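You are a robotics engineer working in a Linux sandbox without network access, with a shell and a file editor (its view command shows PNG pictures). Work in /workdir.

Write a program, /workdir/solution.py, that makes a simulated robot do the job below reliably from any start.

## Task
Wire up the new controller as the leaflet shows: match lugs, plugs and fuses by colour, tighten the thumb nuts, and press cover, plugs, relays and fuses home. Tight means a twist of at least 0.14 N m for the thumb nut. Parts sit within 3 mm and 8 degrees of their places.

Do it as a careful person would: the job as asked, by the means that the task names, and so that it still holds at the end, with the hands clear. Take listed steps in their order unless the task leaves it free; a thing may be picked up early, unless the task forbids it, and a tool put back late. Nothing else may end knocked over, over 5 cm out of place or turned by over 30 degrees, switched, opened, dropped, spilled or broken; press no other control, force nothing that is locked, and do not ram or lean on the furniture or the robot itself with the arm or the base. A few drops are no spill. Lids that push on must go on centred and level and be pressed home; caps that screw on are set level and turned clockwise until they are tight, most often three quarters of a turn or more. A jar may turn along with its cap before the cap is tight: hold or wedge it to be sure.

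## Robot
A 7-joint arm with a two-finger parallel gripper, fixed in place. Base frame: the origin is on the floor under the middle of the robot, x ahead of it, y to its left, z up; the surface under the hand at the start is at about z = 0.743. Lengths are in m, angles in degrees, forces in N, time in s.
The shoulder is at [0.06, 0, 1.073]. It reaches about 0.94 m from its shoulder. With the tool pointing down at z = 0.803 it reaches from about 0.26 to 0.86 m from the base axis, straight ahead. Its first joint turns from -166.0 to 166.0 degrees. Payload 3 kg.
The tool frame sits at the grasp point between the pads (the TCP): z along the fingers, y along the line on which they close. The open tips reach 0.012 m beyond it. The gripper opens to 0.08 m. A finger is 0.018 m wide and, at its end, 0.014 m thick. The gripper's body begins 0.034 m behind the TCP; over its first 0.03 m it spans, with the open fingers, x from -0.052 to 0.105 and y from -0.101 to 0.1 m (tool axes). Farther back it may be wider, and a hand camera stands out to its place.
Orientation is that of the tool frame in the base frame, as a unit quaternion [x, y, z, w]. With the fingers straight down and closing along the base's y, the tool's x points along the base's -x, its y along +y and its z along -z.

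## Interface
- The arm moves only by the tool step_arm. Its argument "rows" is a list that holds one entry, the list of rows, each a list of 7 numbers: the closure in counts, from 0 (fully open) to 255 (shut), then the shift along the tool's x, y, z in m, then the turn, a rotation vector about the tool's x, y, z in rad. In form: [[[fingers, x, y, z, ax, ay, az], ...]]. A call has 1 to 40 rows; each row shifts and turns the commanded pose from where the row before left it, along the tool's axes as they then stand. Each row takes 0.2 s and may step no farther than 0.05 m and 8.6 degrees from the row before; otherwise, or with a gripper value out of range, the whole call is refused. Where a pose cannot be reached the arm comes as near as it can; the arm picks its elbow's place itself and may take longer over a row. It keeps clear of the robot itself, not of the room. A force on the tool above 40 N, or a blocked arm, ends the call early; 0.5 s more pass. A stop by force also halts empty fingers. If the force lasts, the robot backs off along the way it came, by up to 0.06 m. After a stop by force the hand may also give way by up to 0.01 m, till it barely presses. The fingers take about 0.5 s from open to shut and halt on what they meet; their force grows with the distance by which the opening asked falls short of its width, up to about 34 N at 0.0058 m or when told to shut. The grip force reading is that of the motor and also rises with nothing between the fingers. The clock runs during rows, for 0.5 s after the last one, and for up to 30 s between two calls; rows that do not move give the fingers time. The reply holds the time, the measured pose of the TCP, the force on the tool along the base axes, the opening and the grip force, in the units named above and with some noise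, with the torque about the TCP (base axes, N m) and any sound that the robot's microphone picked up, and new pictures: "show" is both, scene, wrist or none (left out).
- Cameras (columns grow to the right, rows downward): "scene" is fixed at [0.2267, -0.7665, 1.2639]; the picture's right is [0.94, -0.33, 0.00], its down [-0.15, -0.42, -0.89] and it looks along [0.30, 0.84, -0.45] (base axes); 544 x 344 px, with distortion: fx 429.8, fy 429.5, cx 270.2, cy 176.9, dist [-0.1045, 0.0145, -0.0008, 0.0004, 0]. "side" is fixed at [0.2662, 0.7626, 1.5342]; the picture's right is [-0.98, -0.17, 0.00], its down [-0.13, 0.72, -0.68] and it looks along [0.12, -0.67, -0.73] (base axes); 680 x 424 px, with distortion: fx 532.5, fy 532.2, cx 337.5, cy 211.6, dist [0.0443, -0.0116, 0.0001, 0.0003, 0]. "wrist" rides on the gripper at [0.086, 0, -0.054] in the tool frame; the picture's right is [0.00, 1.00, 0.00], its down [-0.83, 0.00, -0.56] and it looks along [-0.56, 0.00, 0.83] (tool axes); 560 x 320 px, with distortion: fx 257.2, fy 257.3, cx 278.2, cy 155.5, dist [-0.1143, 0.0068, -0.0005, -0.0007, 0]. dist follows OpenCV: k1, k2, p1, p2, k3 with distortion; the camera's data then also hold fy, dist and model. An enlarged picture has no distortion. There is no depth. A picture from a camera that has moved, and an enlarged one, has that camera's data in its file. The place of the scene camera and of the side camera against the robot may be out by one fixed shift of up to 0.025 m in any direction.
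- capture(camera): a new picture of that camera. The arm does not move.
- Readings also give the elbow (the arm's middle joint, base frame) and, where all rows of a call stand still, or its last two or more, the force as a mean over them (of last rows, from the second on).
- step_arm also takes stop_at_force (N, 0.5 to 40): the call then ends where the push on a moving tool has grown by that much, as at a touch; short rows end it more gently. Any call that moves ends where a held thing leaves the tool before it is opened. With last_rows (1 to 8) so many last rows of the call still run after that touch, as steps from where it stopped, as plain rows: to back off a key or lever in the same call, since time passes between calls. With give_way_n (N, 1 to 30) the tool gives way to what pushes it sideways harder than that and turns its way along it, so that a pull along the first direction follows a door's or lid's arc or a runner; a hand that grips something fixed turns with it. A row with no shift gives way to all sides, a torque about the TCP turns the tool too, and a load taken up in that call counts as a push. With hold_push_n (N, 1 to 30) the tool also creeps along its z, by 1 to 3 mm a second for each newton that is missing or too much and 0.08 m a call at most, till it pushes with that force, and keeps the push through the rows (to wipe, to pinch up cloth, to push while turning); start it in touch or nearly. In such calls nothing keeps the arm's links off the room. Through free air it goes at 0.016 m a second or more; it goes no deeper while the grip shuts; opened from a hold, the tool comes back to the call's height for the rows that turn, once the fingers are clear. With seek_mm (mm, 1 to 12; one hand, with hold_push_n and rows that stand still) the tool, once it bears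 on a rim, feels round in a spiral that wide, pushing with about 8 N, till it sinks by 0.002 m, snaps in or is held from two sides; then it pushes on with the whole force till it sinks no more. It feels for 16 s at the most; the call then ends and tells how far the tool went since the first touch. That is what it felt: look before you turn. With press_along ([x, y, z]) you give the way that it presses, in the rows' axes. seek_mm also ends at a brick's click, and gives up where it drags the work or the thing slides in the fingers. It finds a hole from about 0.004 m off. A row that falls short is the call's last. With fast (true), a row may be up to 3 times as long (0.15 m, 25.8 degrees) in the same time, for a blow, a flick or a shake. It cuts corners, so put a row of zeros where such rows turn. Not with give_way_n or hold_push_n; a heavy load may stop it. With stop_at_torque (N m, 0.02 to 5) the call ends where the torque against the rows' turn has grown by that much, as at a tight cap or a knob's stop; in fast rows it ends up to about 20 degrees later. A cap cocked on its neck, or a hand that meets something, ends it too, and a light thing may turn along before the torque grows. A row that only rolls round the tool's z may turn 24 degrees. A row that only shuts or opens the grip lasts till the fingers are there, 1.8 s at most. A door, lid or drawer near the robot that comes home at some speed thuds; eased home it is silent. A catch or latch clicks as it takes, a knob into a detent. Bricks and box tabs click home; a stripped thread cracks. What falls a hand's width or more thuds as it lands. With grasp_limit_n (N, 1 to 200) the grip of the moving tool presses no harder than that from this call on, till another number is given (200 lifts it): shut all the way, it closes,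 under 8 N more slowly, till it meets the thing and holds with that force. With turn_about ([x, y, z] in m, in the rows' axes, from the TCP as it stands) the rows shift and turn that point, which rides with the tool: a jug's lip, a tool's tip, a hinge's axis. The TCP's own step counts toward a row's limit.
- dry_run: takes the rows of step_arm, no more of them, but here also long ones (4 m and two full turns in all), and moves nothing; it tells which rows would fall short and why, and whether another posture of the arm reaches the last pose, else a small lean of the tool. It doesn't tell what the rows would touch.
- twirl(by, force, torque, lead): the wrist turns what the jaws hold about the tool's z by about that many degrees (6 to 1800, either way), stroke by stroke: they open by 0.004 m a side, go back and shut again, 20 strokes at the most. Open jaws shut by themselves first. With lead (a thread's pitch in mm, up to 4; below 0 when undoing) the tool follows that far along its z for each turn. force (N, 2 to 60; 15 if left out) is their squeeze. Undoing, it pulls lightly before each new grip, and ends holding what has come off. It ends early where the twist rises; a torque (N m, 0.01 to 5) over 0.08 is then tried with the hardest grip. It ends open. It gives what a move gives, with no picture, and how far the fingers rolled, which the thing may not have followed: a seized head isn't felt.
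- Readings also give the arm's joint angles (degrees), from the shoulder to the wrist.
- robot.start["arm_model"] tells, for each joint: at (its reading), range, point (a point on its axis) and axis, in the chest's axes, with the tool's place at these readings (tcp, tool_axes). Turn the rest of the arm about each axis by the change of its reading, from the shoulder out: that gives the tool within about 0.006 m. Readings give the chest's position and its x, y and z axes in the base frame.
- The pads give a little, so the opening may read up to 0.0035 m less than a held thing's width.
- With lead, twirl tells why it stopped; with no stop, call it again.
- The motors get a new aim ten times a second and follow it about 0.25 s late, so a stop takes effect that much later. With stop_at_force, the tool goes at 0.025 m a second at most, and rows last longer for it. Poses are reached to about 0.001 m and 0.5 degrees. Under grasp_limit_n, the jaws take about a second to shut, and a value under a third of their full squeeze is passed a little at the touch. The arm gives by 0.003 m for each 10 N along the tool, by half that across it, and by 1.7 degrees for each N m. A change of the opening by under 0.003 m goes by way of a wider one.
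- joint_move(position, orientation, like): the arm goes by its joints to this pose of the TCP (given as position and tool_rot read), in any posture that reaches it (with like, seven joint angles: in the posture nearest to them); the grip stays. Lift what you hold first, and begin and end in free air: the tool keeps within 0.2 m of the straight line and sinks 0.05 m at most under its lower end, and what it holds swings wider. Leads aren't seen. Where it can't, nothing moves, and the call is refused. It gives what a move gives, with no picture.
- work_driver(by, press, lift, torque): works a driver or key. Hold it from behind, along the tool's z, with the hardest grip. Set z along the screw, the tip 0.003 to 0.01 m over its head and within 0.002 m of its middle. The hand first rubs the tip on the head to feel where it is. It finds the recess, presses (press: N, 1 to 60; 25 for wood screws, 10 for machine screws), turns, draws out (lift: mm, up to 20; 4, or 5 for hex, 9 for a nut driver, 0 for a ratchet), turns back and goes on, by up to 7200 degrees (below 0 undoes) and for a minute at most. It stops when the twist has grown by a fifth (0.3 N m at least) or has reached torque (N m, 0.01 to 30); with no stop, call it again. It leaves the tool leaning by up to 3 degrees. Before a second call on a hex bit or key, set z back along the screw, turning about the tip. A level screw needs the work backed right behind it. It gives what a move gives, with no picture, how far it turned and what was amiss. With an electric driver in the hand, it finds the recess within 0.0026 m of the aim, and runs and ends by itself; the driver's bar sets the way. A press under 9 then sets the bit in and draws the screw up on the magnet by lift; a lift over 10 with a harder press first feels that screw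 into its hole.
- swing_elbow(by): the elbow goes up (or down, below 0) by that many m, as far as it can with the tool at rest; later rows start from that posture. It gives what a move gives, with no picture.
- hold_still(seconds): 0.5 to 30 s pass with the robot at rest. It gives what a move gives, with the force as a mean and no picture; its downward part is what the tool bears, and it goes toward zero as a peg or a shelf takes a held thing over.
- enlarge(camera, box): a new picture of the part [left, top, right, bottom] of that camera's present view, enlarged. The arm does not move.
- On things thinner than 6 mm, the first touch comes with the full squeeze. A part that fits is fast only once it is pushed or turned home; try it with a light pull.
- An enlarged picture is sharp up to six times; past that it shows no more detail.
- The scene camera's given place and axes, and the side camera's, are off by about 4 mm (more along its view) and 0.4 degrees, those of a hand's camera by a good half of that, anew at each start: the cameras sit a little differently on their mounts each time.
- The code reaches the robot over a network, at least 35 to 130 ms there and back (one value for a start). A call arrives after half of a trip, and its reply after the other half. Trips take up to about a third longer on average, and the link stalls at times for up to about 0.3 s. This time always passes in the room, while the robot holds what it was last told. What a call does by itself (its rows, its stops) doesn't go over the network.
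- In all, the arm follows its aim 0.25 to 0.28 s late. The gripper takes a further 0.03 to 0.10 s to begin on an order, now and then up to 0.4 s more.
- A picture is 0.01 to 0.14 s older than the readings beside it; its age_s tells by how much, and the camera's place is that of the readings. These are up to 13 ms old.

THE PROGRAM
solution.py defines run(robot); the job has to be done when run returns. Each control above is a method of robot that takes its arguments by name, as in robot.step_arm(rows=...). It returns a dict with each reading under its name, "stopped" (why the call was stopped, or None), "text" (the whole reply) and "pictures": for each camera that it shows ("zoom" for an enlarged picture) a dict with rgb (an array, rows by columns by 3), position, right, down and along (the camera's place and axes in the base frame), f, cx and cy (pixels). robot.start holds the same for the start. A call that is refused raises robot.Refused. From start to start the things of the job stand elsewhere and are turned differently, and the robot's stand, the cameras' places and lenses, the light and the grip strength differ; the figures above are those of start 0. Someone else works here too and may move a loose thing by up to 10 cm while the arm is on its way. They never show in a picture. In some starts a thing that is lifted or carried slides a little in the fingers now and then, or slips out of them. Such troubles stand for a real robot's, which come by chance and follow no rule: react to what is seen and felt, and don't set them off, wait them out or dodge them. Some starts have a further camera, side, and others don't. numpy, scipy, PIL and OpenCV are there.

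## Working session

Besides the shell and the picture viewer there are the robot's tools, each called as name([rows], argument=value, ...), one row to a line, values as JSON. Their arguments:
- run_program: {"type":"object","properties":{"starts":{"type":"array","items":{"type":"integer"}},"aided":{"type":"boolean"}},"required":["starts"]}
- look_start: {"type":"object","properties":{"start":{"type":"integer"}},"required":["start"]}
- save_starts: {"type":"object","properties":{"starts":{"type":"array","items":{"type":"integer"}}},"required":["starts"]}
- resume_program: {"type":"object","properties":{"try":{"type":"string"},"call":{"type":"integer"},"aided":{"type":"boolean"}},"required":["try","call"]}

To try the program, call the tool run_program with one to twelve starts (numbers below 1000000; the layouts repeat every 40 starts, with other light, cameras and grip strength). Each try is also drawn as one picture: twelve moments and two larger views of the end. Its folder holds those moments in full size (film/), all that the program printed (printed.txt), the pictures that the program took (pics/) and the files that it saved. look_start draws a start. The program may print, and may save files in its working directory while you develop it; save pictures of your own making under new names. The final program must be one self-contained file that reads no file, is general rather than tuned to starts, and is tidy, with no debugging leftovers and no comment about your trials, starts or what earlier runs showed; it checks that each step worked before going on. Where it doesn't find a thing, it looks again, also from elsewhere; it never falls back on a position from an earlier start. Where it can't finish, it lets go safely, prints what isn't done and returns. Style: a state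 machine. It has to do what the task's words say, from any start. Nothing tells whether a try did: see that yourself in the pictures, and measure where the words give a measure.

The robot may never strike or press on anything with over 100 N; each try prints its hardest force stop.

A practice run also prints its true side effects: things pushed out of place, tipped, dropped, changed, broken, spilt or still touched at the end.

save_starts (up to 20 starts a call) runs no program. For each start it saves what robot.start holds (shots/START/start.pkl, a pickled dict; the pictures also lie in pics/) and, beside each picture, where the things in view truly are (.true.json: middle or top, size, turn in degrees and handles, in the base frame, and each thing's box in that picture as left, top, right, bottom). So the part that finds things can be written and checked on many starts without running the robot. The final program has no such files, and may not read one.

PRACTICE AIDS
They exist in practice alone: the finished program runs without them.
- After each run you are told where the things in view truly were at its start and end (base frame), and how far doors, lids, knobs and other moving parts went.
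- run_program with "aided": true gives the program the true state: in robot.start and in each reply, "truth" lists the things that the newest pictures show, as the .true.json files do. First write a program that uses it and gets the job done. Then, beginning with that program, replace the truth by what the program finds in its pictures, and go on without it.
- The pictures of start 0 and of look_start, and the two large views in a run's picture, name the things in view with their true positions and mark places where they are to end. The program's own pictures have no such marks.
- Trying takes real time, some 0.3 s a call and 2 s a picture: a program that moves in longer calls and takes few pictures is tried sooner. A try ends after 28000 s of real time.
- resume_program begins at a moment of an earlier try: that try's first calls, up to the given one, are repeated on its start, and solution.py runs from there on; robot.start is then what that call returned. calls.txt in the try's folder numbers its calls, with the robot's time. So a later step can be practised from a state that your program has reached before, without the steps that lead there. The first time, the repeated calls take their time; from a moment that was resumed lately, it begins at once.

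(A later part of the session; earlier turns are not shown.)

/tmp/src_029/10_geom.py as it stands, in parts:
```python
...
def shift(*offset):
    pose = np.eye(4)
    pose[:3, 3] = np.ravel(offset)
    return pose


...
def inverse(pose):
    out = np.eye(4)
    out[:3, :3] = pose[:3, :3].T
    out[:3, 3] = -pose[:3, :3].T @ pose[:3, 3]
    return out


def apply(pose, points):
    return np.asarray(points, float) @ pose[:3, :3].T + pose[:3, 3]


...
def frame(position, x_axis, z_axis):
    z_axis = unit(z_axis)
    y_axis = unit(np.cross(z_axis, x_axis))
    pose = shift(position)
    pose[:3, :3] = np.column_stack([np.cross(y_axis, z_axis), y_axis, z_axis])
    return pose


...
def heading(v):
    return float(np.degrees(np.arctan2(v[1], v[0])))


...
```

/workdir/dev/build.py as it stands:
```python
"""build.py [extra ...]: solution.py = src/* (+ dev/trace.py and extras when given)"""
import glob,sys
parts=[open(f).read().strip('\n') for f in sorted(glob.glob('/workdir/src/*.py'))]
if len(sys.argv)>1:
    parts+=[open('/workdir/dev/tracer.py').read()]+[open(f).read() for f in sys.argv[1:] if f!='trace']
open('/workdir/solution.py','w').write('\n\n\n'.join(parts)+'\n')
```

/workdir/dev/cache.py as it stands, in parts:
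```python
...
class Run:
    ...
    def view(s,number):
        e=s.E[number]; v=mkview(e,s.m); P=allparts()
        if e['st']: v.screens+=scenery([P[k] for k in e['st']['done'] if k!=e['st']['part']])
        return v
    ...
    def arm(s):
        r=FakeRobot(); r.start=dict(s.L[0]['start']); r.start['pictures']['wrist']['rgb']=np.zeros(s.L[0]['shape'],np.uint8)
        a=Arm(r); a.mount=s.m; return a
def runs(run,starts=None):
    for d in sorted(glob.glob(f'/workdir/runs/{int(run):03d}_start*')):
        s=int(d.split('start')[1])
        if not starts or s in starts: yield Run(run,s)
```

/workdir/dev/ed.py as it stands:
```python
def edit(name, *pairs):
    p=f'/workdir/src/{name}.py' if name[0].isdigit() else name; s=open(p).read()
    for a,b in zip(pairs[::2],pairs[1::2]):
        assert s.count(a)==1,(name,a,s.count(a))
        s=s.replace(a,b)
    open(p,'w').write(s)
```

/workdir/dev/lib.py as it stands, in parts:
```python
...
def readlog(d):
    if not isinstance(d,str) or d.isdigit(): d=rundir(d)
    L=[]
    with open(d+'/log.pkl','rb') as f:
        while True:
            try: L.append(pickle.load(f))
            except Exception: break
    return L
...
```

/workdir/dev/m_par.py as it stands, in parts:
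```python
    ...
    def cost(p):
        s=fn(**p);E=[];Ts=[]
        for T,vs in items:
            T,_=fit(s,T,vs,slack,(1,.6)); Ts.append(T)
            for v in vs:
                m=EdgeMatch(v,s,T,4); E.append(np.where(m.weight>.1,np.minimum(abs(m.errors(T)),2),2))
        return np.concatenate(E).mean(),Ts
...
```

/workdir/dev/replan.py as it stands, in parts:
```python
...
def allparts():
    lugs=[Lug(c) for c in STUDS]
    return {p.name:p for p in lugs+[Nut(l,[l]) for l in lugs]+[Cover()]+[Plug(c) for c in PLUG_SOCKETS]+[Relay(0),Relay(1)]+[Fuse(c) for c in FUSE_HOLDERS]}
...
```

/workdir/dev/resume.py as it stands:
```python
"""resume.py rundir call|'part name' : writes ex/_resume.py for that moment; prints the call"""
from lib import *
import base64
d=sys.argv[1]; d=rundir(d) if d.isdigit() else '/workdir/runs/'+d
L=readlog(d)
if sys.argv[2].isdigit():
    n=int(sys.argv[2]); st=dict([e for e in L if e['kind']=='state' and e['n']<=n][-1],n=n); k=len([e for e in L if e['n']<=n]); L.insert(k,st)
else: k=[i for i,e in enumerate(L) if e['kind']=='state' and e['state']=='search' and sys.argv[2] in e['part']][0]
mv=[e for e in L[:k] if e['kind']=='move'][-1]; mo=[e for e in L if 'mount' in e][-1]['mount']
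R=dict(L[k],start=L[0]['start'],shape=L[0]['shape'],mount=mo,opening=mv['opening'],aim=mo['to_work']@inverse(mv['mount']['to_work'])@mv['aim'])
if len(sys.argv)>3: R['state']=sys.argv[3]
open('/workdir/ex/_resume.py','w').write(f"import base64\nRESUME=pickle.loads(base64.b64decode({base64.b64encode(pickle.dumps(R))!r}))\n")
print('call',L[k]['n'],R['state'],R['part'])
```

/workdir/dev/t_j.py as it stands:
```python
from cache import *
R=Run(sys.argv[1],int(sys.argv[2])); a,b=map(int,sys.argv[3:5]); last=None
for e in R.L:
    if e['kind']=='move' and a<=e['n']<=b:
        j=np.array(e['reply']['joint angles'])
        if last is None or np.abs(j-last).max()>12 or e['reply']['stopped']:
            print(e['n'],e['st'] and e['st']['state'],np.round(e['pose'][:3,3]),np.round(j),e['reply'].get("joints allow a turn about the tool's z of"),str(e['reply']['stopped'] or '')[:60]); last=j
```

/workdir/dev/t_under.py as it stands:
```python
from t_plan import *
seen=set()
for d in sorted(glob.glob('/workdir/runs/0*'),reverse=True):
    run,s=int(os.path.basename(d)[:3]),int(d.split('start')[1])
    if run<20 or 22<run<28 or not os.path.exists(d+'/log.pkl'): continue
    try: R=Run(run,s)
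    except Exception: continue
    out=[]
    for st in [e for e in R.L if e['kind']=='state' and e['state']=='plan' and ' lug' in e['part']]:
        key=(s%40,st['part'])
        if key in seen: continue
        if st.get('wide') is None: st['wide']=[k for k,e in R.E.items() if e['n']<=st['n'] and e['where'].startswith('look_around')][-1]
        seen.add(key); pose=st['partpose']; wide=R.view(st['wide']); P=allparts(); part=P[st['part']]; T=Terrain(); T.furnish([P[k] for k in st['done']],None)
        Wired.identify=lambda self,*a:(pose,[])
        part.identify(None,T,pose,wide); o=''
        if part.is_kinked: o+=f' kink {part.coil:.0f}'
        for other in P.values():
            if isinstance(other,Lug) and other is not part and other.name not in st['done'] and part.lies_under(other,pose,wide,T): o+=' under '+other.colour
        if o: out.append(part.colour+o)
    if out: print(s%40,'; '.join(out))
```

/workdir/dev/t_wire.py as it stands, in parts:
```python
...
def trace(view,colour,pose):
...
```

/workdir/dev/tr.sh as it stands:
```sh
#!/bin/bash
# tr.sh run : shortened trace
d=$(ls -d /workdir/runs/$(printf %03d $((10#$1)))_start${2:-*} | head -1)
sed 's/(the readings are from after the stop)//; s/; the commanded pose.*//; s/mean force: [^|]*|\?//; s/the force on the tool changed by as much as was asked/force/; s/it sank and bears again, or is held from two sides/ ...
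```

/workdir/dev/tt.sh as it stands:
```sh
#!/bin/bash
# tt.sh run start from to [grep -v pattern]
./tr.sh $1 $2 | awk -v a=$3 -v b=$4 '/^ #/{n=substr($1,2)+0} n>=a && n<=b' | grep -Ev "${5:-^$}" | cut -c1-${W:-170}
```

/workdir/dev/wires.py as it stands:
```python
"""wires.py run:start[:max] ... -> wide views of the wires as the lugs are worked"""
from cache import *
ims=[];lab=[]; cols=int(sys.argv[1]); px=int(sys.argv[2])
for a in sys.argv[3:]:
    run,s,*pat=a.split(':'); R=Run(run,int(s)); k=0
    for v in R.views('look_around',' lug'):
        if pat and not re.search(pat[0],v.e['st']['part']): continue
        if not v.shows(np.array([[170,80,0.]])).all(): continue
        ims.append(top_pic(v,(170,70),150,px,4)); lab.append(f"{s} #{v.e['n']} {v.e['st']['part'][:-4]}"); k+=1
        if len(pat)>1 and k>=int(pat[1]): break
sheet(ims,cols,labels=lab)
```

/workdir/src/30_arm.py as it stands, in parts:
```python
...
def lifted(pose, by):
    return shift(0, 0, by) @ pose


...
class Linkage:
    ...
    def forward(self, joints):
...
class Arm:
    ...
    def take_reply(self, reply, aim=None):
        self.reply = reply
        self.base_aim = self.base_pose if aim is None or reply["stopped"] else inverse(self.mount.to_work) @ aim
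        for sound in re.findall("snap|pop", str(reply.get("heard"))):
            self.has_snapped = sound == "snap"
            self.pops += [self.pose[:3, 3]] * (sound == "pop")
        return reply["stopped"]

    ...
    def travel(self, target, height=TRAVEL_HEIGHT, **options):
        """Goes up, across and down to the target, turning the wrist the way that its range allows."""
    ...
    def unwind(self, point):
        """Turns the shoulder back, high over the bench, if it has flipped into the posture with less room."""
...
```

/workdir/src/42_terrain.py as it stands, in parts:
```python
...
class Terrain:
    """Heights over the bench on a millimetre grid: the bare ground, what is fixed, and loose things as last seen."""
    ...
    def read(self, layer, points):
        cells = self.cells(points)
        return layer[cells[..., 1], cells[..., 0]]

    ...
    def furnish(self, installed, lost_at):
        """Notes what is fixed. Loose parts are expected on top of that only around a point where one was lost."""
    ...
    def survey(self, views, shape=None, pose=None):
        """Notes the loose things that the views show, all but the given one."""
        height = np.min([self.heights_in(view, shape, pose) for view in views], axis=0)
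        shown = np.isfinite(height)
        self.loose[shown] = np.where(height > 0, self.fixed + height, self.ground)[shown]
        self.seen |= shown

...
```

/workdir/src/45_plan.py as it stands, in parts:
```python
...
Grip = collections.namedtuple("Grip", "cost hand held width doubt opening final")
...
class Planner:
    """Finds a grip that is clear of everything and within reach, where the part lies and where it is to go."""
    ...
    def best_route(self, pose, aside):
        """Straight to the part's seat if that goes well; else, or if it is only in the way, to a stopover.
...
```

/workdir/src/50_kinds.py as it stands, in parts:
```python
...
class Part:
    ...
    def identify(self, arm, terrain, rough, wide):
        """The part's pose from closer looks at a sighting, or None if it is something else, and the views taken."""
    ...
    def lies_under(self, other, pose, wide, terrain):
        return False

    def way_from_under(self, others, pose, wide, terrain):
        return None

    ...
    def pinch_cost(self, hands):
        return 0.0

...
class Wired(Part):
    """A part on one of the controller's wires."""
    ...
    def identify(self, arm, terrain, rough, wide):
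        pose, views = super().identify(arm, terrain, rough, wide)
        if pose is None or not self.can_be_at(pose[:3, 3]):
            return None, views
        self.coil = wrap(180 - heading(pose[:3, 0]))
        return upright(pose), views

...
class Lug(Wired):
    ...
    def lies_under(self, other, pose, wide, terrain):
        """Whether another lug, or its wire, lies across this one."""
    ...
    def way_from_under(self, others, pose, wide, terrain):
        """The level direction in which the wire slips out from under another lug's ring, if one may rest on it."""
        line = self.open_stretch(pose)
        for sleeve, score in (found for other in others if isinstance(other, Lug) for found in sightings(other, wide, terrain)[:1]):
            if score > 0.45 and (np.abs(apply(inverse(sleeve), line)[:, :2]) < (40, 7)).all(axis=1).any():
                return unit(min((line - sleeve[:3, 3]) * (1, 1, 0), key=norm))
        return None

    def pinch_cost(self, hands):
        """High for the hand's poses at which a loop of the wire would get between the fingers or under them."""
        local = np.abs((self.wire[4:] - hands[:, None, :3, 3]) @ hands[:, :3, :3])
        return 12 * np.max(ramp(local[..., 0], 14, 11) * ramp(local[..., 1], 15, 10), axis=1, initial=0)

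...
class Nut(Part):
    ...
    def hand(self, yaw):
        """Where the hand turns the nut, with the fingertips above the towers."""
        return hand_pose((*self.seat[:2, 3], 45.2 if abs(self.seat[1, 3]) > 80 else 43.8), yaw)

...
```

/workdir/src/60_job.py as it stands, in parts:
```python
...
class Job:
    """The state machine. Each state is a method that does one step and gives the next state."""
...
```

```bash
cd /workdir/dev && python - <<'EOF'
s=open('t_under.py').read()
s=s.replace("        if o: out.append","""        w=part.way_from_under([p for p in P.values() if p is not part and p.name not in st['done']],pose,wide,T)
        if w is not None: o+=f' slide {heading(w):.0f}'
        if o:
            T.seen[:]=True; T.survey([wide],part.shape,pose); arm=R.arm(); pl=Planner(arm,T,part); r=pl.best_route(pose,bool(part.is_kinked))
            if r: o+=f' [w{r.grip.width:.0f} c{r.cost:.0f} p{part.pinch_cost(r.grip.hand[None])[0]:.0f}]'
        if o: out.append""")
open('t_under.py','w').write(s)
EOF
timeout 570 python t_under.py
```

```text
11 black kink -61 [w11 c22 p0]
7 black kink 357 under blue [w11 c24 p0]; red kink -16 [w11 c11 p0]
2 blue slide 176 [w11 c8 p0]; green kink -0 [w15 c19 p0]
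3 red kink -202 [w11 c23 p2]
33 red kink 208 slide -70 [w11 c24 p5]; yellow under red slide 152 [w11 c8 p0]
30 black kink 245 [w11 c28 p11]; red kink -7 [w11 c12 p0]
29 black kink 293 [w11 c21 p2]; red kink 39 [w11 c10 p0]
25 red kink 186 slide -99 [w11 c16 p0]; yellow kink 12 [w11 c12 p0]
23 black kink 250 [w11 c27 p12]; red kink -58 [w11 c16 p0]
19 blue kink -2 slide -87 [w15 c20 p0]; black slide -171 [w11 c8 p0]; green kink -175 [w11 c21 p0]
17 red kink 1 [w11 c12 p0]
13 red kink -223 [w11 c25 p0]
36 red kink -57 [w11 c13 p0]
35 red kink -4 slide -86 [w15 c17 p0]
22 yellow kink 37 [w11 c12 p0]; red kink -56 [w11 c13 p0]
16 red kink -63 [w11 c12 p0]
31 yellow slide 130 [w11 c6 p0]; red kink -165 [w15 c19 p0]
28 yellow slide 164 [w11 c6 p0]; red kink -23 [w11 c12 p0]
27 yellow slide 166 [w11 c8 p0]
24 red kink 179 [w11 c17 p0]
20 red kink -11 [w11 c12 p0]
11 red kink -74 [w11 c22 p0]
9 red kink -82 [w11 c14 p1]
6 red kink -14 [w11 c11 p0]
5 red kink 10 [w11 c10 p0]
2 red kink 196 slide 10 [w11 c18 p1]; yellow slide 1 [w11 c7 p0]
```

```bash
cd /workdir/dev && python - <<'EOF'
from ed import edit
edit('50_kinds','''        if not isinstance(other, Lug) or other.stud[1, 3] < self.stud[1, 3] or not len(line):
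''','''        if not self.comes_before(other) or not len(line):
''','''for other in others if isinstance(other, Lug) for found''','''for other in filter(self.comes_before, others) for found''',
'''    def open_stretch(self''','''    def comes_before(self, other):
        """Whether the other part is a lug farther along the row of studs; the wires of those lie on top."""
        return isinstance(other, Lug) and other.stud[1, 3] > self.stud[1, 3]

    def open_stretch(self''')
EOF
cd .. && python dev/build.py trace && cd dev && cat > t_under2.py <<'EOF'
from t_plan import *
for run in (28,29,30):
  for R in runs(run):
    S=[e for e in R.L if e['kind']=='state']
    for a,st in zip(S,S[1:]):
        if st['state']=='search' and st['aside'] and a['state']=='search' and ' lug' in a['part']:
            pose=st['partpose']; wide=R.view(st['wide']); P=allparts(); part=P[a['part']]; T=Terrain(); T.furnish([P[k] for k in st['done']],None)
            Wired.identify=lambda self,*a:(pose,[])
            part.identify(None,T,pose,wide)
            w=part.way_from_under([p for p in P.values() if p is not part and p.name not in st['done']],pose,wide,T)
            print(run,R.start,R.start%40,a['part'],st['part'],part.lies_under(P[st['part']],pose,wide,T),w is not None and round(heading(w)))
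EOF
timeout 500 python t_under2.py
```

```text
28 133 13 green lug red lug True False
28 144 24 green lug red lug True 147
28 145 25 green lug red lug True -170
29 139 19 yellow lug red lug True 18
29 153 33 green lug red lug True 178
29 155 35 yellow lug red lug True 179
30 133 13 green lug red lug True False
30 139 19 black lug blue lug False -178
30 139 19 blue lug green lug True 17
30 139 19 blue lug green lug True 4
30 139 19 yellow lug red lug True 11
30 145 25 green lug red lug True -169
30 153 33 green lug red lug True -178
30 153 33 yellow lug red lug True -20
30 3 3 green lug red lug True 175
30 47 7 black lug blue lug True False
30 47 7 black lug blue lug True False
30 47 7 black lug yellow lug False 0
30 47 7 yellow lug red lug False 7
30 47 7 yellow lug red lug True False
30 51 11 black lug yellow lug False 0
```

```bash
cd /workdir/dev && python t_j.py 30 149 14 75 | head -70; python t_j.py 30 139 250 266 | head -20
```

```text
16 approach [90. 68. 69.] [ 48.  18.   4. 141.  -5.  22. -56.] [220.0, -190.0] 
19 pick_up [90. 68. 21.] [ 49.  26.   2. 139.  -7.  15. -54.] [220.0, -190.0] stopped in row 5: the force on the tool changed by as much a
23 carry [ 90. 113.  42.] [  21.   28.   31.  137.  -38.   23. -178.] [360.0, -50.0] 
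28 set_down [ 90. 114.  21.] [  24.   31.   27.  136.  -43.   20. -174.] [360.0, -50.0] stopped in row 6: the force on the tool changed by as much a
31 search [ 60.  61. 237.] [ 13. -14.  40. 146.  12.  42.  -2.] [140.0, -210.0] 
36 search [150. -49.  93.] [ 14.  23.  24. 130. -29.  29.  85.] [90.0, -320.0] 
38 search [154. -32.  93.] [-11.  32.  48. 130. -40.  31. -19.] [210.0, -200.0] 
40 search [136. -34.  93.] [ -25.   47.   65.  126.  -55.   52. -120.] [270.0, -90.0] 
42 search [ 61.  62. 237.] [-72.  19. 124. 146. -24.  45.  24.] [100.0, -260.0] 
44 search [ 92. 108.  93.] [-72. -23. 134. 140.  28.  25.  47.] [90.0, -270.0] 
46 search [ 91. 125.  92.] [-82. -19. 144. 140.  36.  25. -71.] [210.0, -150.0] 
48 approach [114.  72. 227.] [-59.  -0. 112. 135.  -0.  45.   0.] [110.0, -250.0] 
50 approach [ 77. 112.  65.] [-78. -24. 142. 141.  42.  23. -43.] [180.0, -180.0] 
54 pick_up [ 78. 112.  17.] [-80. -34. 146. 137.  58.  22. -55.] [180.0, -170.0] 
57 carry [ 35. -84.  47.] [-124.  -18.  162.  149.   22.   15. -208.] [360.0, 0.0] 
73 carry [ 79. 112.  39.] [-67. -37. 131. 135.  55.  34. -51.] [180.0, -180.0] 
250 pick_up [200. 118.  18.] [ 26.  52.  38. 100. -32.  54. -53.] [220.0, -170.0] 
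252 carry [36.  2. 48.] [ -14.   32.   54.  146.  -62.   29. -130.] [340.0, -80.0] 
256 put_in [37. -1. 36.] [ -11.   33.   51.  144.  -63.   29. -128.] [340.0, -90.0] stopped in row 8: it sank and bears again, or is held from t
257 put_in [36. -2. 36.] [ -11.   33.   50.  145.  -63.   29. -126.] [340.0, -90.0] stopped in row 8: it sank and bears again, or is held from t
263 put_in [37. -2. 37.] [ -11.   33.   50.  145.  -64.   27. -128.] [340.0, -80.0] stopped in row 8: it sank and bears again, or is held from t
264 put_in [36. -2. 37.] [ -11.   32.   50.  145.  -64.   26. -126.] [340.0, -90.0] stopped in row 8: it sank and bears again, or is held from t
266 carry [201. 119.  42.] [ 26.  48.  38. 102. -31.  54. -53.] [220.0, -170.0] 
```

```bash
cd /workdir/dev && python wires.py 3 520 '30:47:black:1' '30:51:black:2' '30:150:black:1' '30:153:(green):2'
```

```text
(no output)
```

View /tmp/m.png

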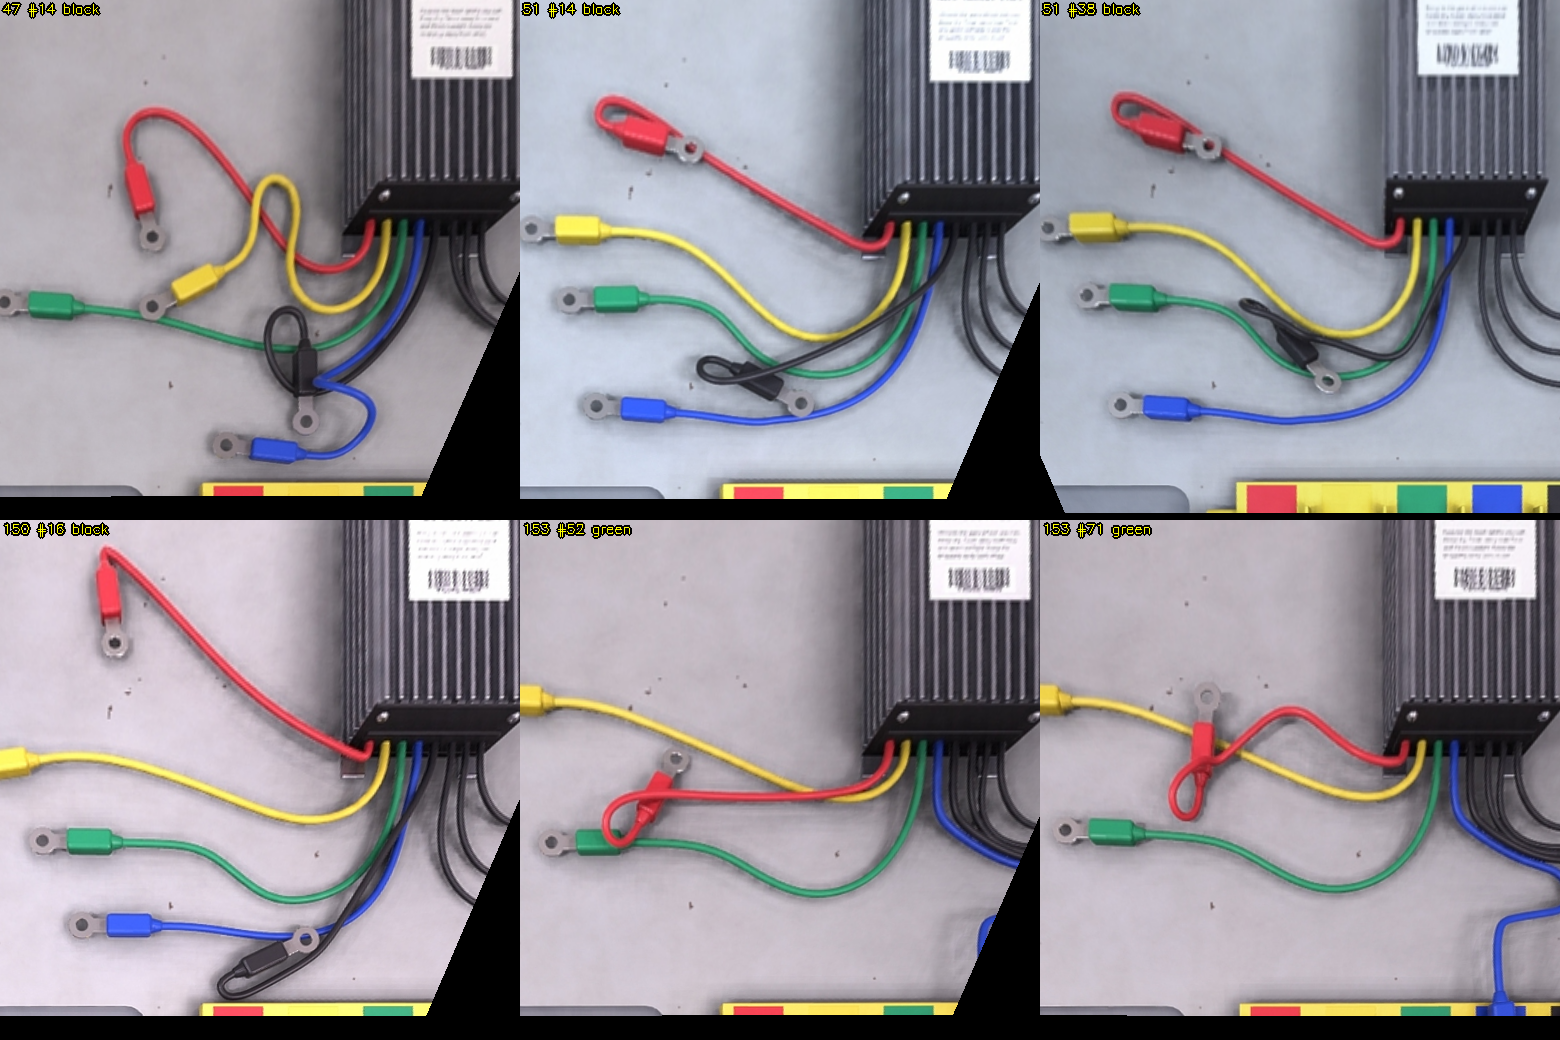

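```bash
cd /workdir/dev && W=170 ./tt.sh 30 149 46 60 'view' ; echo; W=170 ./tt.sh 30 139 243 266 'view' | head -40; python - <<'EOF'
from cache import *
R=Run(30,149); a=R.arm(); print(a.linkage.limits, a.linkage.rest)
for e in R.L:
    if e['kind']=='move' and 46<=e['n']<=50: print(e['n'],e['reply']['joint angles'],e['kw'])
EOF
```

```text
 fit any_pose_in q0.72 at[85.8 115.4 7.5] x[0.9 0.44 0.04] z[-0.14 0.21 0.97]
 fit any_pose_in q0.72 at[85.8 115.4 7.5] x[0.9 0.44 0.04] z[-0.14 0.21 0.97]
== plan black lug (after call 47, cpu 19)
 route cost 10.9 w11/20 y25 l-2 m43 -> seat y180 l0 m17 coil 154
== approach black lug (after call 47, cpu 19)
 #48 t92 travel<unwind p[114.3 71.7 226.5] y7 l0 d[0.3 0.6 0.5] F[-0. 0.7 -0.3] w18.8/0 
 #49 t96 unwind<approach p[114.4 71.3 226. ] y7 l0 d[0. 0. 0.] F[0.4 -0.1 -0.3] w18.8/0 
 #50 t98 travel<approach p[77. 111.7 64.9] y25 l2 d[-0.6 0.3 -0.4] F[-0.1 0.3 0.4] w18.8/0 
 fit approach q0.79 at[85.5 115. 7.8] moved[-0.3 -0.4 0.4 -2.1 -0.7 0.1]
 fit approach q0.73 at[85.9 115.3 7.5] moved[0.3 0.3 -0.4 0.6 0.2 -0.1]
== pick_up black lug (after call 51, cpu 19)
 #52 t99 settle<reach_down p[78.1 112.6 31.8] y25 l2 d[0.5 1.2 -0.5] F[-0.5 -0.5 -0.5] w18.8/0 
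 #53 t100 settle<reach_down p[77.5 111.6 31.9] y25 l2 d[-0.1 0.2 -0.4] F[-0.6 0.6 0. ] w18.8/0 
 #54 t102 touch<reach_down p[77.9 111.5 16.7] y25 l2 d[0.3 0.1 1.3] F[0.1 -0.2 3.5] w18.5/0 
 #55 t103 pick_up p[78.2 111.4 16.7] y25 l2 d[0.6 -0. 1.3] F[-0.7 0.4 3.2] w11.3/37 
 #56 t104 pick_up p[77.2 111.7 45.1] y25 l2 d[-0.4 0.3 -0.3] F[-0.5 0.4 -1.1] w11.2/37 
 #57 t112 travel<carry p[34.7 -83.9 47.2] y180 l0 d[-0.1 0.2 -0.1] F[0.4 -0.1 0. ] w11.2/37 
 fit pose_in_hand q0.67 at[23.1 -83.7 34.7] x[-0.99 0.01 0.1 ] z[0.1 -0.01 0.99]
== put_in black lug (after call 58, cpu 20)
 #59 t114 settle<install p[34.8 -83.8 45.1] y180 l1 d[1. 0.2 4.7] F[0.8 0.1 -0.7] w11.2/37 out of reach, approached as far as the arm can: row 1 (row 1: joint 3, 7 at its
 #60 t115 settle<install p[34.8 -83.1 44.9] y180 l2 d[1. 0.8 4.5] F[-0.4 0.1 -0.1] w11.2/37 out of reach, approached as far as the arm can: row 1 (row 1: joint 3, 7 at it

 fit any_pose_in q0.70 at[199.5 127.7 7.9] x[0.06 1. 0.01] z[-0.75 0.05 -0.66]
 fit any_pose_in q0.70 at[199.5 127.7 7.9] x[0.06 1. 0.01] z[-0.75 0.05 -0.66]
 fit any_pose_in q0.74 at[199.5 127.8 7.9] x[0.07 1. -0. ] z[-0.76 0.05 -0.65]
 fit any_pose_in q0.74 at[199.5 127.8 7.9] x[0.07 1. -0. ] z[-0.76 0.05 -0.65]
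== plan green lug (after call 245, cpu 101)
 route cost 13.7 w11/20 y86 l14 m56 -> seat y180 l-0 m35 coil 94
== approach green lug (after call 245, cpu 101)
 #246 t493 travel<approach p[200.9 119.8 67. ] y86 l14 d[-0. 1. -1.] F[1.3 -0.6 0.6] w20.6/0 
 fit approach q0.78 at[199.6 127.8 8. ] moved[0.1 0. 0.1 -0.7 -1.5 0.6]
 fit approach q0.72 at[199.6 127.7 7.9] moved[-0. -0.1 -0.1 0.3 -0.9 0.1]
== pick_up green lug (after call 247, cpu 101)
 #248 t495 settle<reach_down p[201.2 119.6 32.8] y86 l14 d[0.3 0.8 -0.3] F[0.1 0.8 1.1] w20.6/0 
 #249 t497 touch<reach_down p[199. 119. 18.3] y86 l14 d[-1.9 0.2 0.3] F[-0.1 -0.1 0.3] w20.6/0 
 #250 t498 pick_up p[199.7 118.2 18.2] y86 l14 d[-1.2 -0.5 0.2] F[0. -0.3 0. ] w10.7/34 
 #251 t499 pick_up p[201.2 118.1 46.9] y86 l14 d[0.3 -0.7 -1.1] F[0.6 -0.5 0. ] w10.7/34 
 #252 t508 travel<carry p[35.9 1.8 47.9] y180 l0 d[-0. 2.3 0. ] F[0.3 0. 0.1] w10.8/34 
 fit pose_in_hand q0.72 at[30.5 2.2 39. ] x[-1. -0.02 -0. ] z[-0.01 0.03 1. ]
== put_in green lug (after call 253, cpu 102)
 #254 t509 settle<install p[35. 1. 39.9] y179 l1 d[-0.5 1.6 -1.2] F[0. -0.4 0.2] w10.8/34 
 #255 t510 settle<install p[35.4 -0.8 41.5] y179 l2 d[-0.1 -0.3 0.4] F[-0.2 0.8 1.2] w10.8/34 
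 #256 t524 press<seek p[36.9 -1. 36.3] y178 l1 d[0. 0. 0.] F[-0.5 -0.3 4.6] w10.7/34 went: [0.0011, 0.0007, -0.0003] | stop 8: sank
 #257 t528 press<seek p[35.8 -1.7 36. ] y177 l1 d[0. 0. 0.] F[0.1 -0.1 4.9] w10.7/34 went: [-0.0006, -0.0013, 0.0001] | stop 8: sank
green lug: the ring does not go over the stud
== recover green lug (after call 257, cpu 102)
 #258 t529 recover p[36.2 -2.6 48.7] y177 l1 d[0.8 -1. 0.7] F[0.1 -1.1 0.4] w10.7/34 
 #259 t530 travel<carry p[36.3 -1. 49.3] y179 l1 d[0.9 -0.4 0.7] F[0.5 -0.1 0.9] w10.7/34 
 fit pose_in_hand q0.62 at[27.6 -0.3 38.1] x[-1. 0. 0.02] z[0.02 0.01 1. ]
== put_in green lug (after call 260, cpu 103)
 #261 t532 settle<install p[36.2 -1. 41.6] y179 l2 d[1.1 -0.2 0.1] F[-0.3 0.1 0.4] w10.7/34 
 #262 t532 settle<install p[34.9 -0.9 41.9] y179 l2 d[-0.2 -0.2 0.4] F[0.6 -0.1 0.2] w10.7/34 
 #263 t542 press<seek p[37.1 -1.8 36.5] y178 l0 d[0. 0. 0.] F[-0. -0.4 5. ] w10.7/34 went: [0.0021, 0.0014, -0.0023] | stop 8: sank
 #264 t546 press<seek p[35.8 -2.1 36.5] y177 l1 d[0. 0. 0.] F[-0.8 -0. 4.6] w10.7/34 went: [-0.0007, -0.0014, 0.0001] | stop 8: sank
green lug: the ring does not go over the stud
== recover green lug (after call 264, cpu 103)
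 #265 t547 recover p[35.2 -3.2 48. ] y177 l1 d[-0.1 -1. -0.5] F[0.2 -0.2 0.4] w10.7/34 
== put_back green lug (after call 265, cpu 103)
 #266 t556 travel<carry p[201. 118.7 42.3] y86 l12 d[0.1 -0.3 1.3] F[-0.2 0.1 -1. ] w10.7/34 
[[-164.  164.]
 [ -99.   99.]
 [-164.  164.]
 [   6.  194.]
 [-164.  164.]
 [ -33.  179.]
 [-209.  119.]] [ 24.58 -17.63   0.35 141.49   0.12  56.15  24.84]
46 [-81.5, -19.3, 143.9, 139.9, 35.6, 24.8, -70.6] {}
48 [-59.0, -0.2, 111.5, 134.8, -0.1, 45.3, 0.1] {}
49 [-59.0, -0.4, 111.4, 134.8, 0.1, 45.3, -0.2] {'position': [0.36615696380719354, 0.39592895527471245, 0.9688232900164051], 'like': [52.29429011294462, 0.0, 0.0, 135.0, 0.0, 45.0, 0.0], 'orientation': [-0.44062440661605423, 0.8976915570669907, 2.0809649851630126e-05, 1.5226628226870994e-05]}
50 [-77.9, -24.0, 141.8, 141.0, 42.2, 22.7, -43.3] {}
```

```bash
cd /workdir/dev && cat > t_unw.py <<'EOF'
from cache import *
import subprocess
for d in subprocess.getoutput("grep -l 'unwind<' /workdir/runs/*/trace.txt").split():
    d=os.path.dirname(d); prev=None
    try: L=readlog(d)
    except Exception: continue
    for e in L:
        if e['kind']=='move':
            if 'like' in e['kw']: print(os.path.basename(d),e['n'],np.round(prev['reply']['joint angles']),np.round(e['reply']['joint angles']),round(e['reply']['clock']-prev['reply']['clock']))
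            prev=e
EOF
timeout 300 python t_unw.py
```

```text
021_start40 444 [-70.  -0. 110. 135.   0.  45.  -0.] [-70.  -0. 110. 135.   0.  45.  -0.] 4
021_start42 125 [-35. -26.  89. 133.  34.  52. -24.] [ 46.   0.  10. 135.  -0.  45.   0.] 3
021_start42 203 [-39. -15.  88. 135.  21.  47. -16.] [ 32.  -0.  17. 135.   0.  45.  -0.] 3
021_start42 250 [-45. -13.  90. 134.  17.  48. -13.] [ 32.   0.  13. 135.   0.  45.  -0.] 3
021_start42 293 [-46. -16.  91. 134.  21.  48. -15.] [ 30.   0.  15. 135.  -0.  45.   0.] 3
021_start42 460 [-46. -22.  90. 134.  29.  50. -21.] [ 33.   0.  13. 135.   0.  45.  -0.] 3
021_start42 500 [-47. -23.  91. 133.  30.  51. -22.] [ 37.   0.   8. 135.   0.  45.   0.] 3
021_start42 557 [-46. -16.  90. 134.  22.  48. -16.] [ 34.   0.  11. 135.   0.  45.  -0.] 3
021_start42 594 [-43.  -9.  89. 134.  12.  46.  -9.] [ 27.   0.  20. 135.  -0.  45.   0.] 3
021_start42 689 [-47. -29.  88. 133.  37.  53. -27.] [ 38.   0.   6. 135.   0.  45.  -0.] 3
021_start42 749 [-45.  -8.  91. 135.  11.  46.  -9.] [ 26.   0.  20. 135.   0.  45.  -0.] 3
021_start42 785 [-50. -11.  92. 134.  15.  46. -11.] [ 22.   0.  21. 135.  -0.  45.   0.] 3
021_start42 813 [-68.   1. 127. 135.  -1.  45.   0.] [-68.   0. 127. 135.   0.  45.  -0.] 4
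021_start45 688 [-21. -30.  89. 133.  38.  54. -27.] [ 62.   0.   9. 135.   0.  45.  -0.] 3
021_start46 988 [-21. -22.  89. 134.  29.  50. -21.] [ 58.   0.  12. 135.  -0.  45.   0.] 3
021_start46 1096 [-57.   0. 114. 135.  -1.  45.   1.] [-57.   0. 114. 135.  -1.  45.   1.] 4
021_start46 1114 [-64.   0. 120. 135.   0.  45.  -0.] [-64.   0. 120. 135.   0.  45.  -0.] 4
021_start46 1118 [-49.   0. 106. 135.  -0.  45.   0.] [-49.   0. 106. 135.  -0.  45.   0.] 4
021_start46 1145 [-64.  -0. 120. 135.   0.  45.  -0.] [-64.  -0. 120. 135.   0.  45.  -0.] 4
021_start46 1164 [-63.   0. 120. 135.   0.  45.   0.] [-63.  -0. 120. 135.   0.  45.  -0.] 4
021_start46 1182 [-54.   0. 110. 135.  -0.  45.   0.] [-53.   0. 110. 135.  -0.  45.   0.] 4
021_start46 1201 [-56.   0. 113. 135.  -0.  45.   1.] [-56.   0. 113. 135.  -0.  45.   0.] 4
021_start46 1223 [-55.  -4. 111. 134.   5.  46.  -4.] [  5.  -0.  51. 135.   0.  45.   0.] 4
021_start46 1265 [-56.   0. 112. 135.   0.  45.  -0.] [-56.  -0. 112. 135.   1.  45.  -0.] 4
021_start48 642 [-58.  -1. 118. 135.   1.  45.  -1.] [-58.   0. 118. 135.   0.  45.  -0.] 4
021_start50 373 [-36. -25.  89. 133.  33.  52. -24.] [ 44.   0.  11. 135.   0.  45.   0.] 3
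021_start51 89 [-47. -26.  90. 134.  34.  52. -24.] [ 35.   0.   9. 135.   0.  45.   0.] 3
021_start51 770 [-28.  -1. 112. 135.   1.  45.  -1.] [-10.   0.  94. 135.  -0.  45.   0.] 4
021_start51 827 [-99.  -0. 117. 135.   0.  45.   0.] [-99.  -0. 117. 135.  -0.  45.   0.] 4
021_start51 854 [-30. -41.  88. 131.  49.  61. -34.] [ 52.   0.  11. 135.  -0.  45.   0.] 3
022_start101 164 [-22. -18.  90. 134.  25.  49. -18.] [ 57.   0.  12. 135.   0.  45.  -0.] 3
022_start101 209 [-47.  -1. 111. 135.   1.  45.  -1.] [-27.   0.  91. 135.  -0.  45.   0.] 4
022_start105 164 [-21. -10.  90. 135.  15.  46. -11.] [ 49.   0.  20. 135.  -0.  45.   0.] 3
022_start105 198 [-63.   0. 118. 135.  -0.  45.  -0.] [-63.   0. 118. 135.   0.  45.  -0.] 4
022_start105 210 [-68.   0. 124. 135.  -0.  45.   0.] [-68.  -0. 124. 135.  -0.  45.   0.] 4
022_start105 222 [-63.   0. 119. 135.   0.  45.  -0.] [-63.   0. 119. 135.   0.  45.  -0.] 4
022_start105 236 [-36.  -9.  91. 134.  12.  46.  -9.] [ 29.   0.  26. 135.  -0.  45.   0.] 3
022_start110 201 [-52.  -0. 111. 135.   0.  45.  -0.] [-52.   0. 110. 135.  -0.  45.   0.] 4
022_start110 205 [-49.   0. 108. 135.  -1.  45.   0.] [-49.   0. 107. 135.  -1.  45.   0.] 4
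022_start110 230 [-26. -24.  89. 134.  32.  51. -23.] [ 54.  -0.  10. 135.   0.  45.  -0.] 3
022_start110 268 [-48. -30.  90. 133.  38.  54. -27.] [ 34.   0.  10. 135.   0.  45.  -0.] 3
022_start80 115 [-57. -18.  90. 134.  24.  49. -18.] [ 27.  -0.   6. 135.   0.  45.  -0.] 3
022_start86 167 [-41.   1. 105. 135.  -1.  45.   1.] [-41.   0. 105. 135.  -0.  45.   0.] 4
022_start86 191 [-63.  -0. 120. 135.   1.  45.  -1.] [-63.  -0. 120. 135.   0.  45.  -0.] 4
022_start86 207 [-73.  -0. 130. 135.   0.  45.   0.] [-73.  -0. 129. 135.  -0.  45.   0.] 4
022_start86 225 [-61.   0. 118. 135.  -0.  45.   0.] [-61.  -0. 118. 135.   0.  45.   0.] 4
022_start86 245 [-63.   0. 119. 135.  -1.  45.   1.] [-62.   0. 119. 135.  -0.  45.   0.] 4
022_start86 268 [-64.  -0. 121. 135.   0.  45.  -0.] [-64.   0. 121. 135.   0.  45.  -0.] 4
022_start86 290 [-33. -14.  90. 135.  19.  47. -14.] [ 38.   0.  20. 135.  -0.  45.   0.] 3
022_start87 56 [-52. -20.  91. 134.  27.  49. -20.] [ 27.   0.  13. 135.  -0.  45.   0.] 3
022_start87 214 [-22. -26.  90. 133.  33.  52. -24.] [ 59.   0.  11. 135.   0.  45.   0.] 3
022_start87 281 [-28. -29.  90. 133.  37.  54. -26.] [ 57.   0.   8. 135.   0.  45.   0.] 3
022_start87 331 [-50.   2. 104. 135.  -2.  45.   1.] [-10.   0.  65. 135.   0.  45.   0.] 4
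022_start87 356 [-30.  -8.  90. 134.  11.  46.  -8.] [ 43.   0.  17. 135.  -0.  45.   0.] 3
022_start89 183 [-33.  -0. 113. 135.   0.  45.  -0.] [-33.  -0. 113. 135.   0.  45.  -0.] 4
022_start89 213 [-26. -35.  89. 132.  43.  58. -30.] [ 58.   0.   8. 135.  -0.  45.   0.] 3
022_start89 285 [-43.   1. 105. 135.  -1.  45.   1.] [-43.  -0. 105. 135.   0.  45.  -0.] 4
022_start93 147 [-26. -10.  91. 135.  14.  46. -10.] [ 52.   0.  13. 135.   0.  45.   0.] 3
022_start93 193 [-46. -20.  90. 134.  28.  49. -20.] [ 32.  -0.  12. 135.   0.  45.  -0.] 3
022_start93 215 [-64.  -1. 108. 135.   0.  46.   0.] [-65.  -0. 109. 135.   0.  45.   0.] 4
022_start93 227 [-78.   0. 122. 135.   0.  45.   0.] [-78.   0. 122. 135.   0.  45.  -0.] 4
022_start93 239 [-74.   0. 119. 135.  -1.  45.   1.] [-74.   0. 118. 135.  -0.  45.   0.] 4
022_start93 255 [-55.  -0. 107. 135.   0.  46.  -0.] [-55.  -1. 107. 135.   1.  46.  -1.] 4
022_start96 201 [-65.  -0. 110. 135.  -0.  44.  -0.] [-65.   0. 110. 135.  -0.  45.   0.] 4
022_start96 222 [-39. -25.  90. 133.  33.  52. -22.] [ 43.  -0.   9. 135.   0.  45.  -0.] 3
022_start97 169 [-23. -35.  89. 132.  43.  57. -30.] [ 62.   0.   7. 135.  -0.  45.   0.] 3
022_start97 254 [-28.  -5.  92. 135.   7.  45.  -5.] [ 30.   0.  34. 135.   0.  45.   0.] 3
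026_start86 191 [-63.  -0. 119. 135.   0.  45.  -0.] [-63.   0. 119. 135.   0.  45.   0.] 4
026_start86 215 [-64.  -0. 120. 135.   0.  45.  -0.] [-64.  -0. 120. 135.   0.  45.  -0.] 4
026_start86 237 [-62.   0. 119. 135.  -0.  45.   0.] [-62.   0. 119. 135.   0.  45.   0.] 4
026_start86 273 [-50.  -1. 108. 135.   1.  45.  -1.] [-35.   0.  92. 135.  -0.  45.   0.] 4
028_start133 717 [-52.   2. 111. 135.  -2.  45.   2.] [ 18.   0.  40. 135.  -0.  45.   0.] 4
028_start133 744 [-62.   1. 106. 135.  -1.  45.   1.] [-48.  -0.  92. 135.   0.  45.  -0.] 4
028_start134 560 [-24. -34.  89. 132.  43.  56. -31.] [ 58.   0.  10. 135.  -0.  45.   0.] 3
028_start134 709 [-40.   1. 102. 136.  -1.  44.   1.] [-40.  -1. 102. 135.   1.  45.  -1.] 4
028_start134 741 [-18.  -8.  89. 136.  12.  45.  -9.] [ 47.   0.  25. 135.   0.  45.   0.] 3
028_start135 705 [-27. -10.  90. 135.  14.  46. -10.] [ 40.   0.  24. 135.   0.  45.  -0.] 3
028_start140 590 [-20. -29.  89. 133.  37.  54. -26.] [ 60.  -0.  12. 135.   0.  45.  -0.] 3
028_start140 829 [-13. -31.  89. 133.  39.  55. -28.] [ 69.   0.   9. 135.  -0.  45.   0.] 3
028_start140 886 [-40.  -2. 107. 134.   2.  45.  -2.] [-21.   0.  87. 135.  -1.  45.   1.] 4
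028_start140 907 [-40.  -1. 104. 135.   1.  45.  -1.] [-29.  -0.  94. 135.   0.  45.  -0.] 4
028_start140 934 [-48.   0. 122. 135.   0.  45.   0.] [-48.  -0. 122. 135.   0.  45.  -0.] 4
028_start141 560 [-27. -33.  90. 132.  42.  56. -30.] [ 60.   0.   7. 135.  -0.  44.   0.] 3
028_start141 711 [-76.   1. 122. 136.  -2.  45.   2.] [-22.  -0.  68. 135.   1.  45.  -1.] 4
028_start141 735 [-50.   0. 114. 135.  -0.  46.   0.] [-50.  -0. 114. 135.   1.  45.  -1.] 4
028_start144 685 [-43.   0. 112. 135.  -0.  45.   0.] [-43.   0. 112. 135.  -0.  45.  -0.] 4
028_start144 707 [-48.  -0. 113. 135.   0.  45.  -0.] [-48.   0. 112. 135.  -0.  45.   0.] 4
028_start144 726 [-59.   1. 126. 135.  -0.  45.   0.] [-59.  -0. 126. 135.   0.  45.   0.] 5
028_start144 748 [-32. -13.  92. 134.  18.  47. -13.] [ 43.   0.  17. 135.   0.  45.   0.] 4
028_start145 797 [-29. -34.  89. 132.  42.  56. -30.] [ 57.   0.   6. 135.   0.  45.   0.] 3
028_start145 913 [-21. -11.  90. 134.  16.  47. -12.] [ 52.   0.  17. 135.   0.  45.  -0.] 3
028_start145 979 [-54.  -1. 117. 134.   1.  46.  -1.] [-54.   0. 116. 135.   0.  45.  -0.] 4
028_start145 1001 [-36. -42.  88. 132.  49.  61. -34.] [ 48.  -0.   9. 135.   0.  45.  -0.] 3
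028_start146 655 [-67.   1. 121. 135.  -1.  45.   1.] [-67.  -0. 120. 135.   0.  45.  -0.] 4
028_start146 676 [-40. -42.  88. 132.  50.  62. -34.] [ 46.   0.   6. 135.   0.  45.  -0.] 4
028_start146 738 [-29. -15.  90. 134.  21.  48. -15.] [ 52.   0.  10. 135.   0.  45.  -0.] 4
028_start148 714 [-57.  -0. 108. 135.  -0.  45.   0.] [-57.   0. 108. 135.  -1.  45.   1.] 4
028_start148 731 [-54.  -1. 103. 135.   1.  44.  -1.] [-15.  -0.  64. 135.   0.  45.  -0.] 4
028_start151 590 [-40.  -1. 105. 135.   1.  45.  -0.] [-40.   0. 104. 135.  -0.  45.   0.] 4
028_start151 618 [-50.   1. 108. 135.  -1.  46.   0.] [-50.  -0. 108. 135.   0.  45.  -0.] 4
028_start151 643 [-76.   0. 127. 135.  -0.  45.  -0.] [-76.  -0. 126. 135.   1.  45.  -1.] 4
028_start151 671 [-43. -22.  91. 134.  30.  50. -21.] [ 37.   0.  11. 135.   0.  45.  -0.] 3
029_start136 492 [-32. -33.  89. 133.  41.  56. -29.] [ 54.   0.   7. 135.  -0.  45.   0.] 3
029_start136 704 [-24. -29.  88. 133.  37.  54. -26.] [ 61.   0.   6. 135.  -0.  45.   0.] 3
029_start137 753 [-23. -35.  89. 132.  44.  57. -31.] [ 59.  -0.  10. 135.  -0.  45.   0.] 3
029_start137 850 [-31.   5.  95. 135.  -7.  46.   5.] [ 29.   0.  35. 135.   0.  45.   0.] 3
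029_start138 764 [-103.  -50.   86.  130.   56.   68.  -38.] [-14.   0.   5. 135.   0.  45.   0.] 3
029_start139 82 [-51.  -0.  99. 135.   0.  45.  -0.] [-45.   0.  94. 135.  -0.  45.   0.] 4
029_start139 113 [-52.  -1. 103. 135.   2.  45.  -1.] [-41.   0.  92. 135.  -0.  45.   0.] 4
029_start139 137 [-71.   1. 116. 136.  -1.  44.   1.] [-71.  -0. 116. 135.   0.  45.  -0.] 4
029_start139 158 [-50. -23.  89. 133.  30.  51. -21.] [ 35.   0.   6. 135.  -0.  45.   0.] 3
029_start139 224 [-47.  -8.  89. 135.  11.  45.  -8.] [ 24.  -0.  18. 135.   0.  45.  -0.] 3
029_start139 269 [-34.  16.  91. 134. -22.  48.  16.] [ 47.   0.   9. 135.  -0.  45.  -0.] 3
029_start139 800 [-14. -14.  91. 135.  19.  47. -14.] [ 70.   0.   7. 135.   0.  45.  -0.] 3
029_start139 882 [-45.   0. 111. 135.  -0.  45.   0.] [-45.  -0. 111. 135.   0.  45.   0.] 4
029_start139 990 [-42.  -1. 115. 135.   2.  45.  -1.] [-42.  -0. 114. 135.  -0.  45.   0.] 4
029_start142 522 [-24. -27.  89. 133.  34.  53. -24.] [ 60.   0.   7. 135.   0.  45.  -0.] 3
029_start142 648 [-15. -33.  88. 132.  41.  56. -29.] [ 69.   0.   7. 135.   0.  45.  -0.] 4
029_start142 741 [-54.   1. 118. 135.  -1.  46.   1.] [-54.  -0. 118. 135.   0.  45.   0.] 4
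029_start149 704 [-32. -24.  90. 134.  32.  51. -22.] [ 47.   0.  12. 135.   0.  45.   0.] 3
029_start149 750 [-46.  -0. 105. 135.   1.  45.  -0.] [-46.   0. 105. 135.   0.  45.  -0.] 4
029_start149 774 [-30.   1.  96. 135.  -1.  46.   1.] [-26.   0.  92. 135.   0.  45.  -0.] 4
029_start150 764 [-65.   0. 109. 135.  -1.  45.   1.] [-65.   0. 109. 135.  -0.  45.   0.] 4
029_start150 784 [-48. -38.  88. 132.  46.  59. -32.] [ 39.  -0.   5. 135.   0.  45.  -0.] 3
029_start152 665 [-110.    0.  114.  135.   -0.   45.    0.] [-109.    0.  114.  135.   -0.   45.   -0.] 4
029_start152 686 [-86. -23.  90. 134.  30.  51. -22.] [ -9.  -0.  14. 135.   0.  45.  -0.] 3
029_start153 373 [-40.  -8.  91. 135.  11.  46.  -8.] [ 26.   0.  26. 135.   0.  45.   0.] 3
029_start153 730 [-19. -33.  89. 133.  41.  56. -30.] [ 63.   0.  10. 135.  -0.  45.   0.] 3
029_start153 971 [-46.   0. 115. 135.  -0.  45.  -0.] [-46.   0. 115. 135.   0.  45.  -0.] 4
029_start154 521 [-74. -16.  90. 134.  21.  48. -15.] [  6.   0.  11. 135.   0.  45.  -0.] 3
029_start154 617 [-39.   1. 117. 135.  -1.  45.   1.] [-14.  -0.  92. 135.   0.  45.  -0.] 4
029_start154 642 [-46.   1. 107. 135.  -1.  45.   0.] [-46.  -0. 107. 135.   1.  45.  -1.] 4
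029_start154 662 [-34. -32.  90. 132.  40.  56. -28.] [ 51.  -0.   8. 135.   0.  45.  -0.] 3
029_start155 749 [-24. -28.  89. 133.  36.  53. -26.] [ 58.  -0.   9. 135.  -0.  45.   0.] 3
029_start155 800 [-48.  -1. 110. 135.   1.  45.  -1.] [-30.  -0.  92. 135.   0.  45.  -0.] 4
029_start156 770 [-32.   3.  98. 135.  -4.  45.   3.] [ 36.  -0.  30. 135.   0.  45.  -0.] 4
030_start149 49 [-59.  -0. 112. 135.  -0.  45.   0.] [-59.  -0. 111. 135.   0.  45.  -0.] 4
030_start149 102 [-58.   1. 109. 136.  -1.  44.   1.] [-58.  -0. 110. 135.   0.  45.  -0.] 4
030_start149 197 [-37. -40.  88. 132.  48.  60. -34.] [ 46.  -0.   9. 135.  -0.  45.   0.] 3
030_start47 130 [-63.   0. 109. 136.  -0.  44.  -0.] [-63.   0. 109. 135.  -0.  44.   0.] 4
030_start47 172 [-53. -13.  91. 134.  18.  47. -13.] [ 18.   0.  21. 135.   0.  45.  -0.] 4
030_start47 241 [-70.  -0. 110. 135.   0.  45.  -1.] [-70.   0. 110. 135.   0.  45.  -0.] 4
030_start47 266 [-44. -39.  88. 132.  47.  59. -32.] [ 41.  -0.   7. 135.   0.  45.   0.] 3
030_start51 674 [-41. -37.  88. 132.  45.  58. -32.] [ 42.   0.  10. 135.   0.  45.   0.] 3
```

```bash
cd /workdir/dev && python - <<'EOF'
from ed import edit
edit('30_arm','''        if abs(self.reply["joint angles"][2]) < 95:
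            return
        joints = np.array([heading(apply(inverse(self.mount.to_work), point)), 0.0, 0.0, 135.0, 0.0, 45.0, 0.0])
        tip, rotation, _ = self.linkage.forward(joints)
        self.travel(self.mount.to_work @ frame(tip, rotation[:, 0], rotation[:, 2]))
        with contextlib.suppress(self.robot.Refused):
            self.take_reply(self.robot.joint_move(position=(tip / 1000).tolist(), like=joints.tolist(),
                                                  orientation=Rotation.from_matrix(rotation).as_quat().tolist()))
''','''        joints = np.array([heading(apply(inverse(self.mount.to_work), point)), 0.0, 0.0, 135.0, 0.0, 45.0, 0.0])
        tip, rotation, _ = self.linkage.forward(joints)
        for _ in range(2):
            if abs(self.reply["joint angles"][2]) < 80:
                return
            self.travel(lifted(self.mount.to_work @ frame(tip, rotation[:, 0], rotation[:, 2]), -30))
            with contextlib.suppress(self.robot.Refused):
                self.take_reply(self.robot.joint_move(position=(tip / 1000).tolist(), like=joints.tolist(),
                                                      orientation=Rotation.from_matrix(rotation).as_quat().tolist()))
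''')
edit('45_plan','''        return [Grip(cost[i], hands[i], shift(0, off_centre[i], 0) @ inverse(hands[i]) @ aligned, hold.width,
                     0.3 * np.hypot(askew, skew), spanned[i] + slack[i], hold.final and not skew)''',
'''        final = hold.final and not skew and (abs(askew) < 26 or self.part.tumbles)
        return [Grip(cost[i], hands[i], shift(0, off_centre[i], 0) @ inverse(hands[i]) @ aligned, hold.width,
                     0.3 * np.hypot(askew, skew), spanned[i] + slack[i], final)''')
EOF
python resume.py 030_start149 47 | tail -2; cat > ../ex/t_unw.py <<'EOF'
def run(robot):
    job=Job(robot); arm=job.arm
    print(arm.reply['joint angles'],file=_OUT)
    _f=arm.take_reply
    def t(r,a=None):
        x=_f(r,a); print(np.round(r['joint angles']),round(r['clock']),r['stopped'],file=_OUT); return x
    arm.take_reply=t
    arm.unwind(np.array([86,115,7.]))
EOF
cd .. && python dev/build.py ex/_resume.py ex/t_unw.py
```

```text
call 47 approach black lug
```

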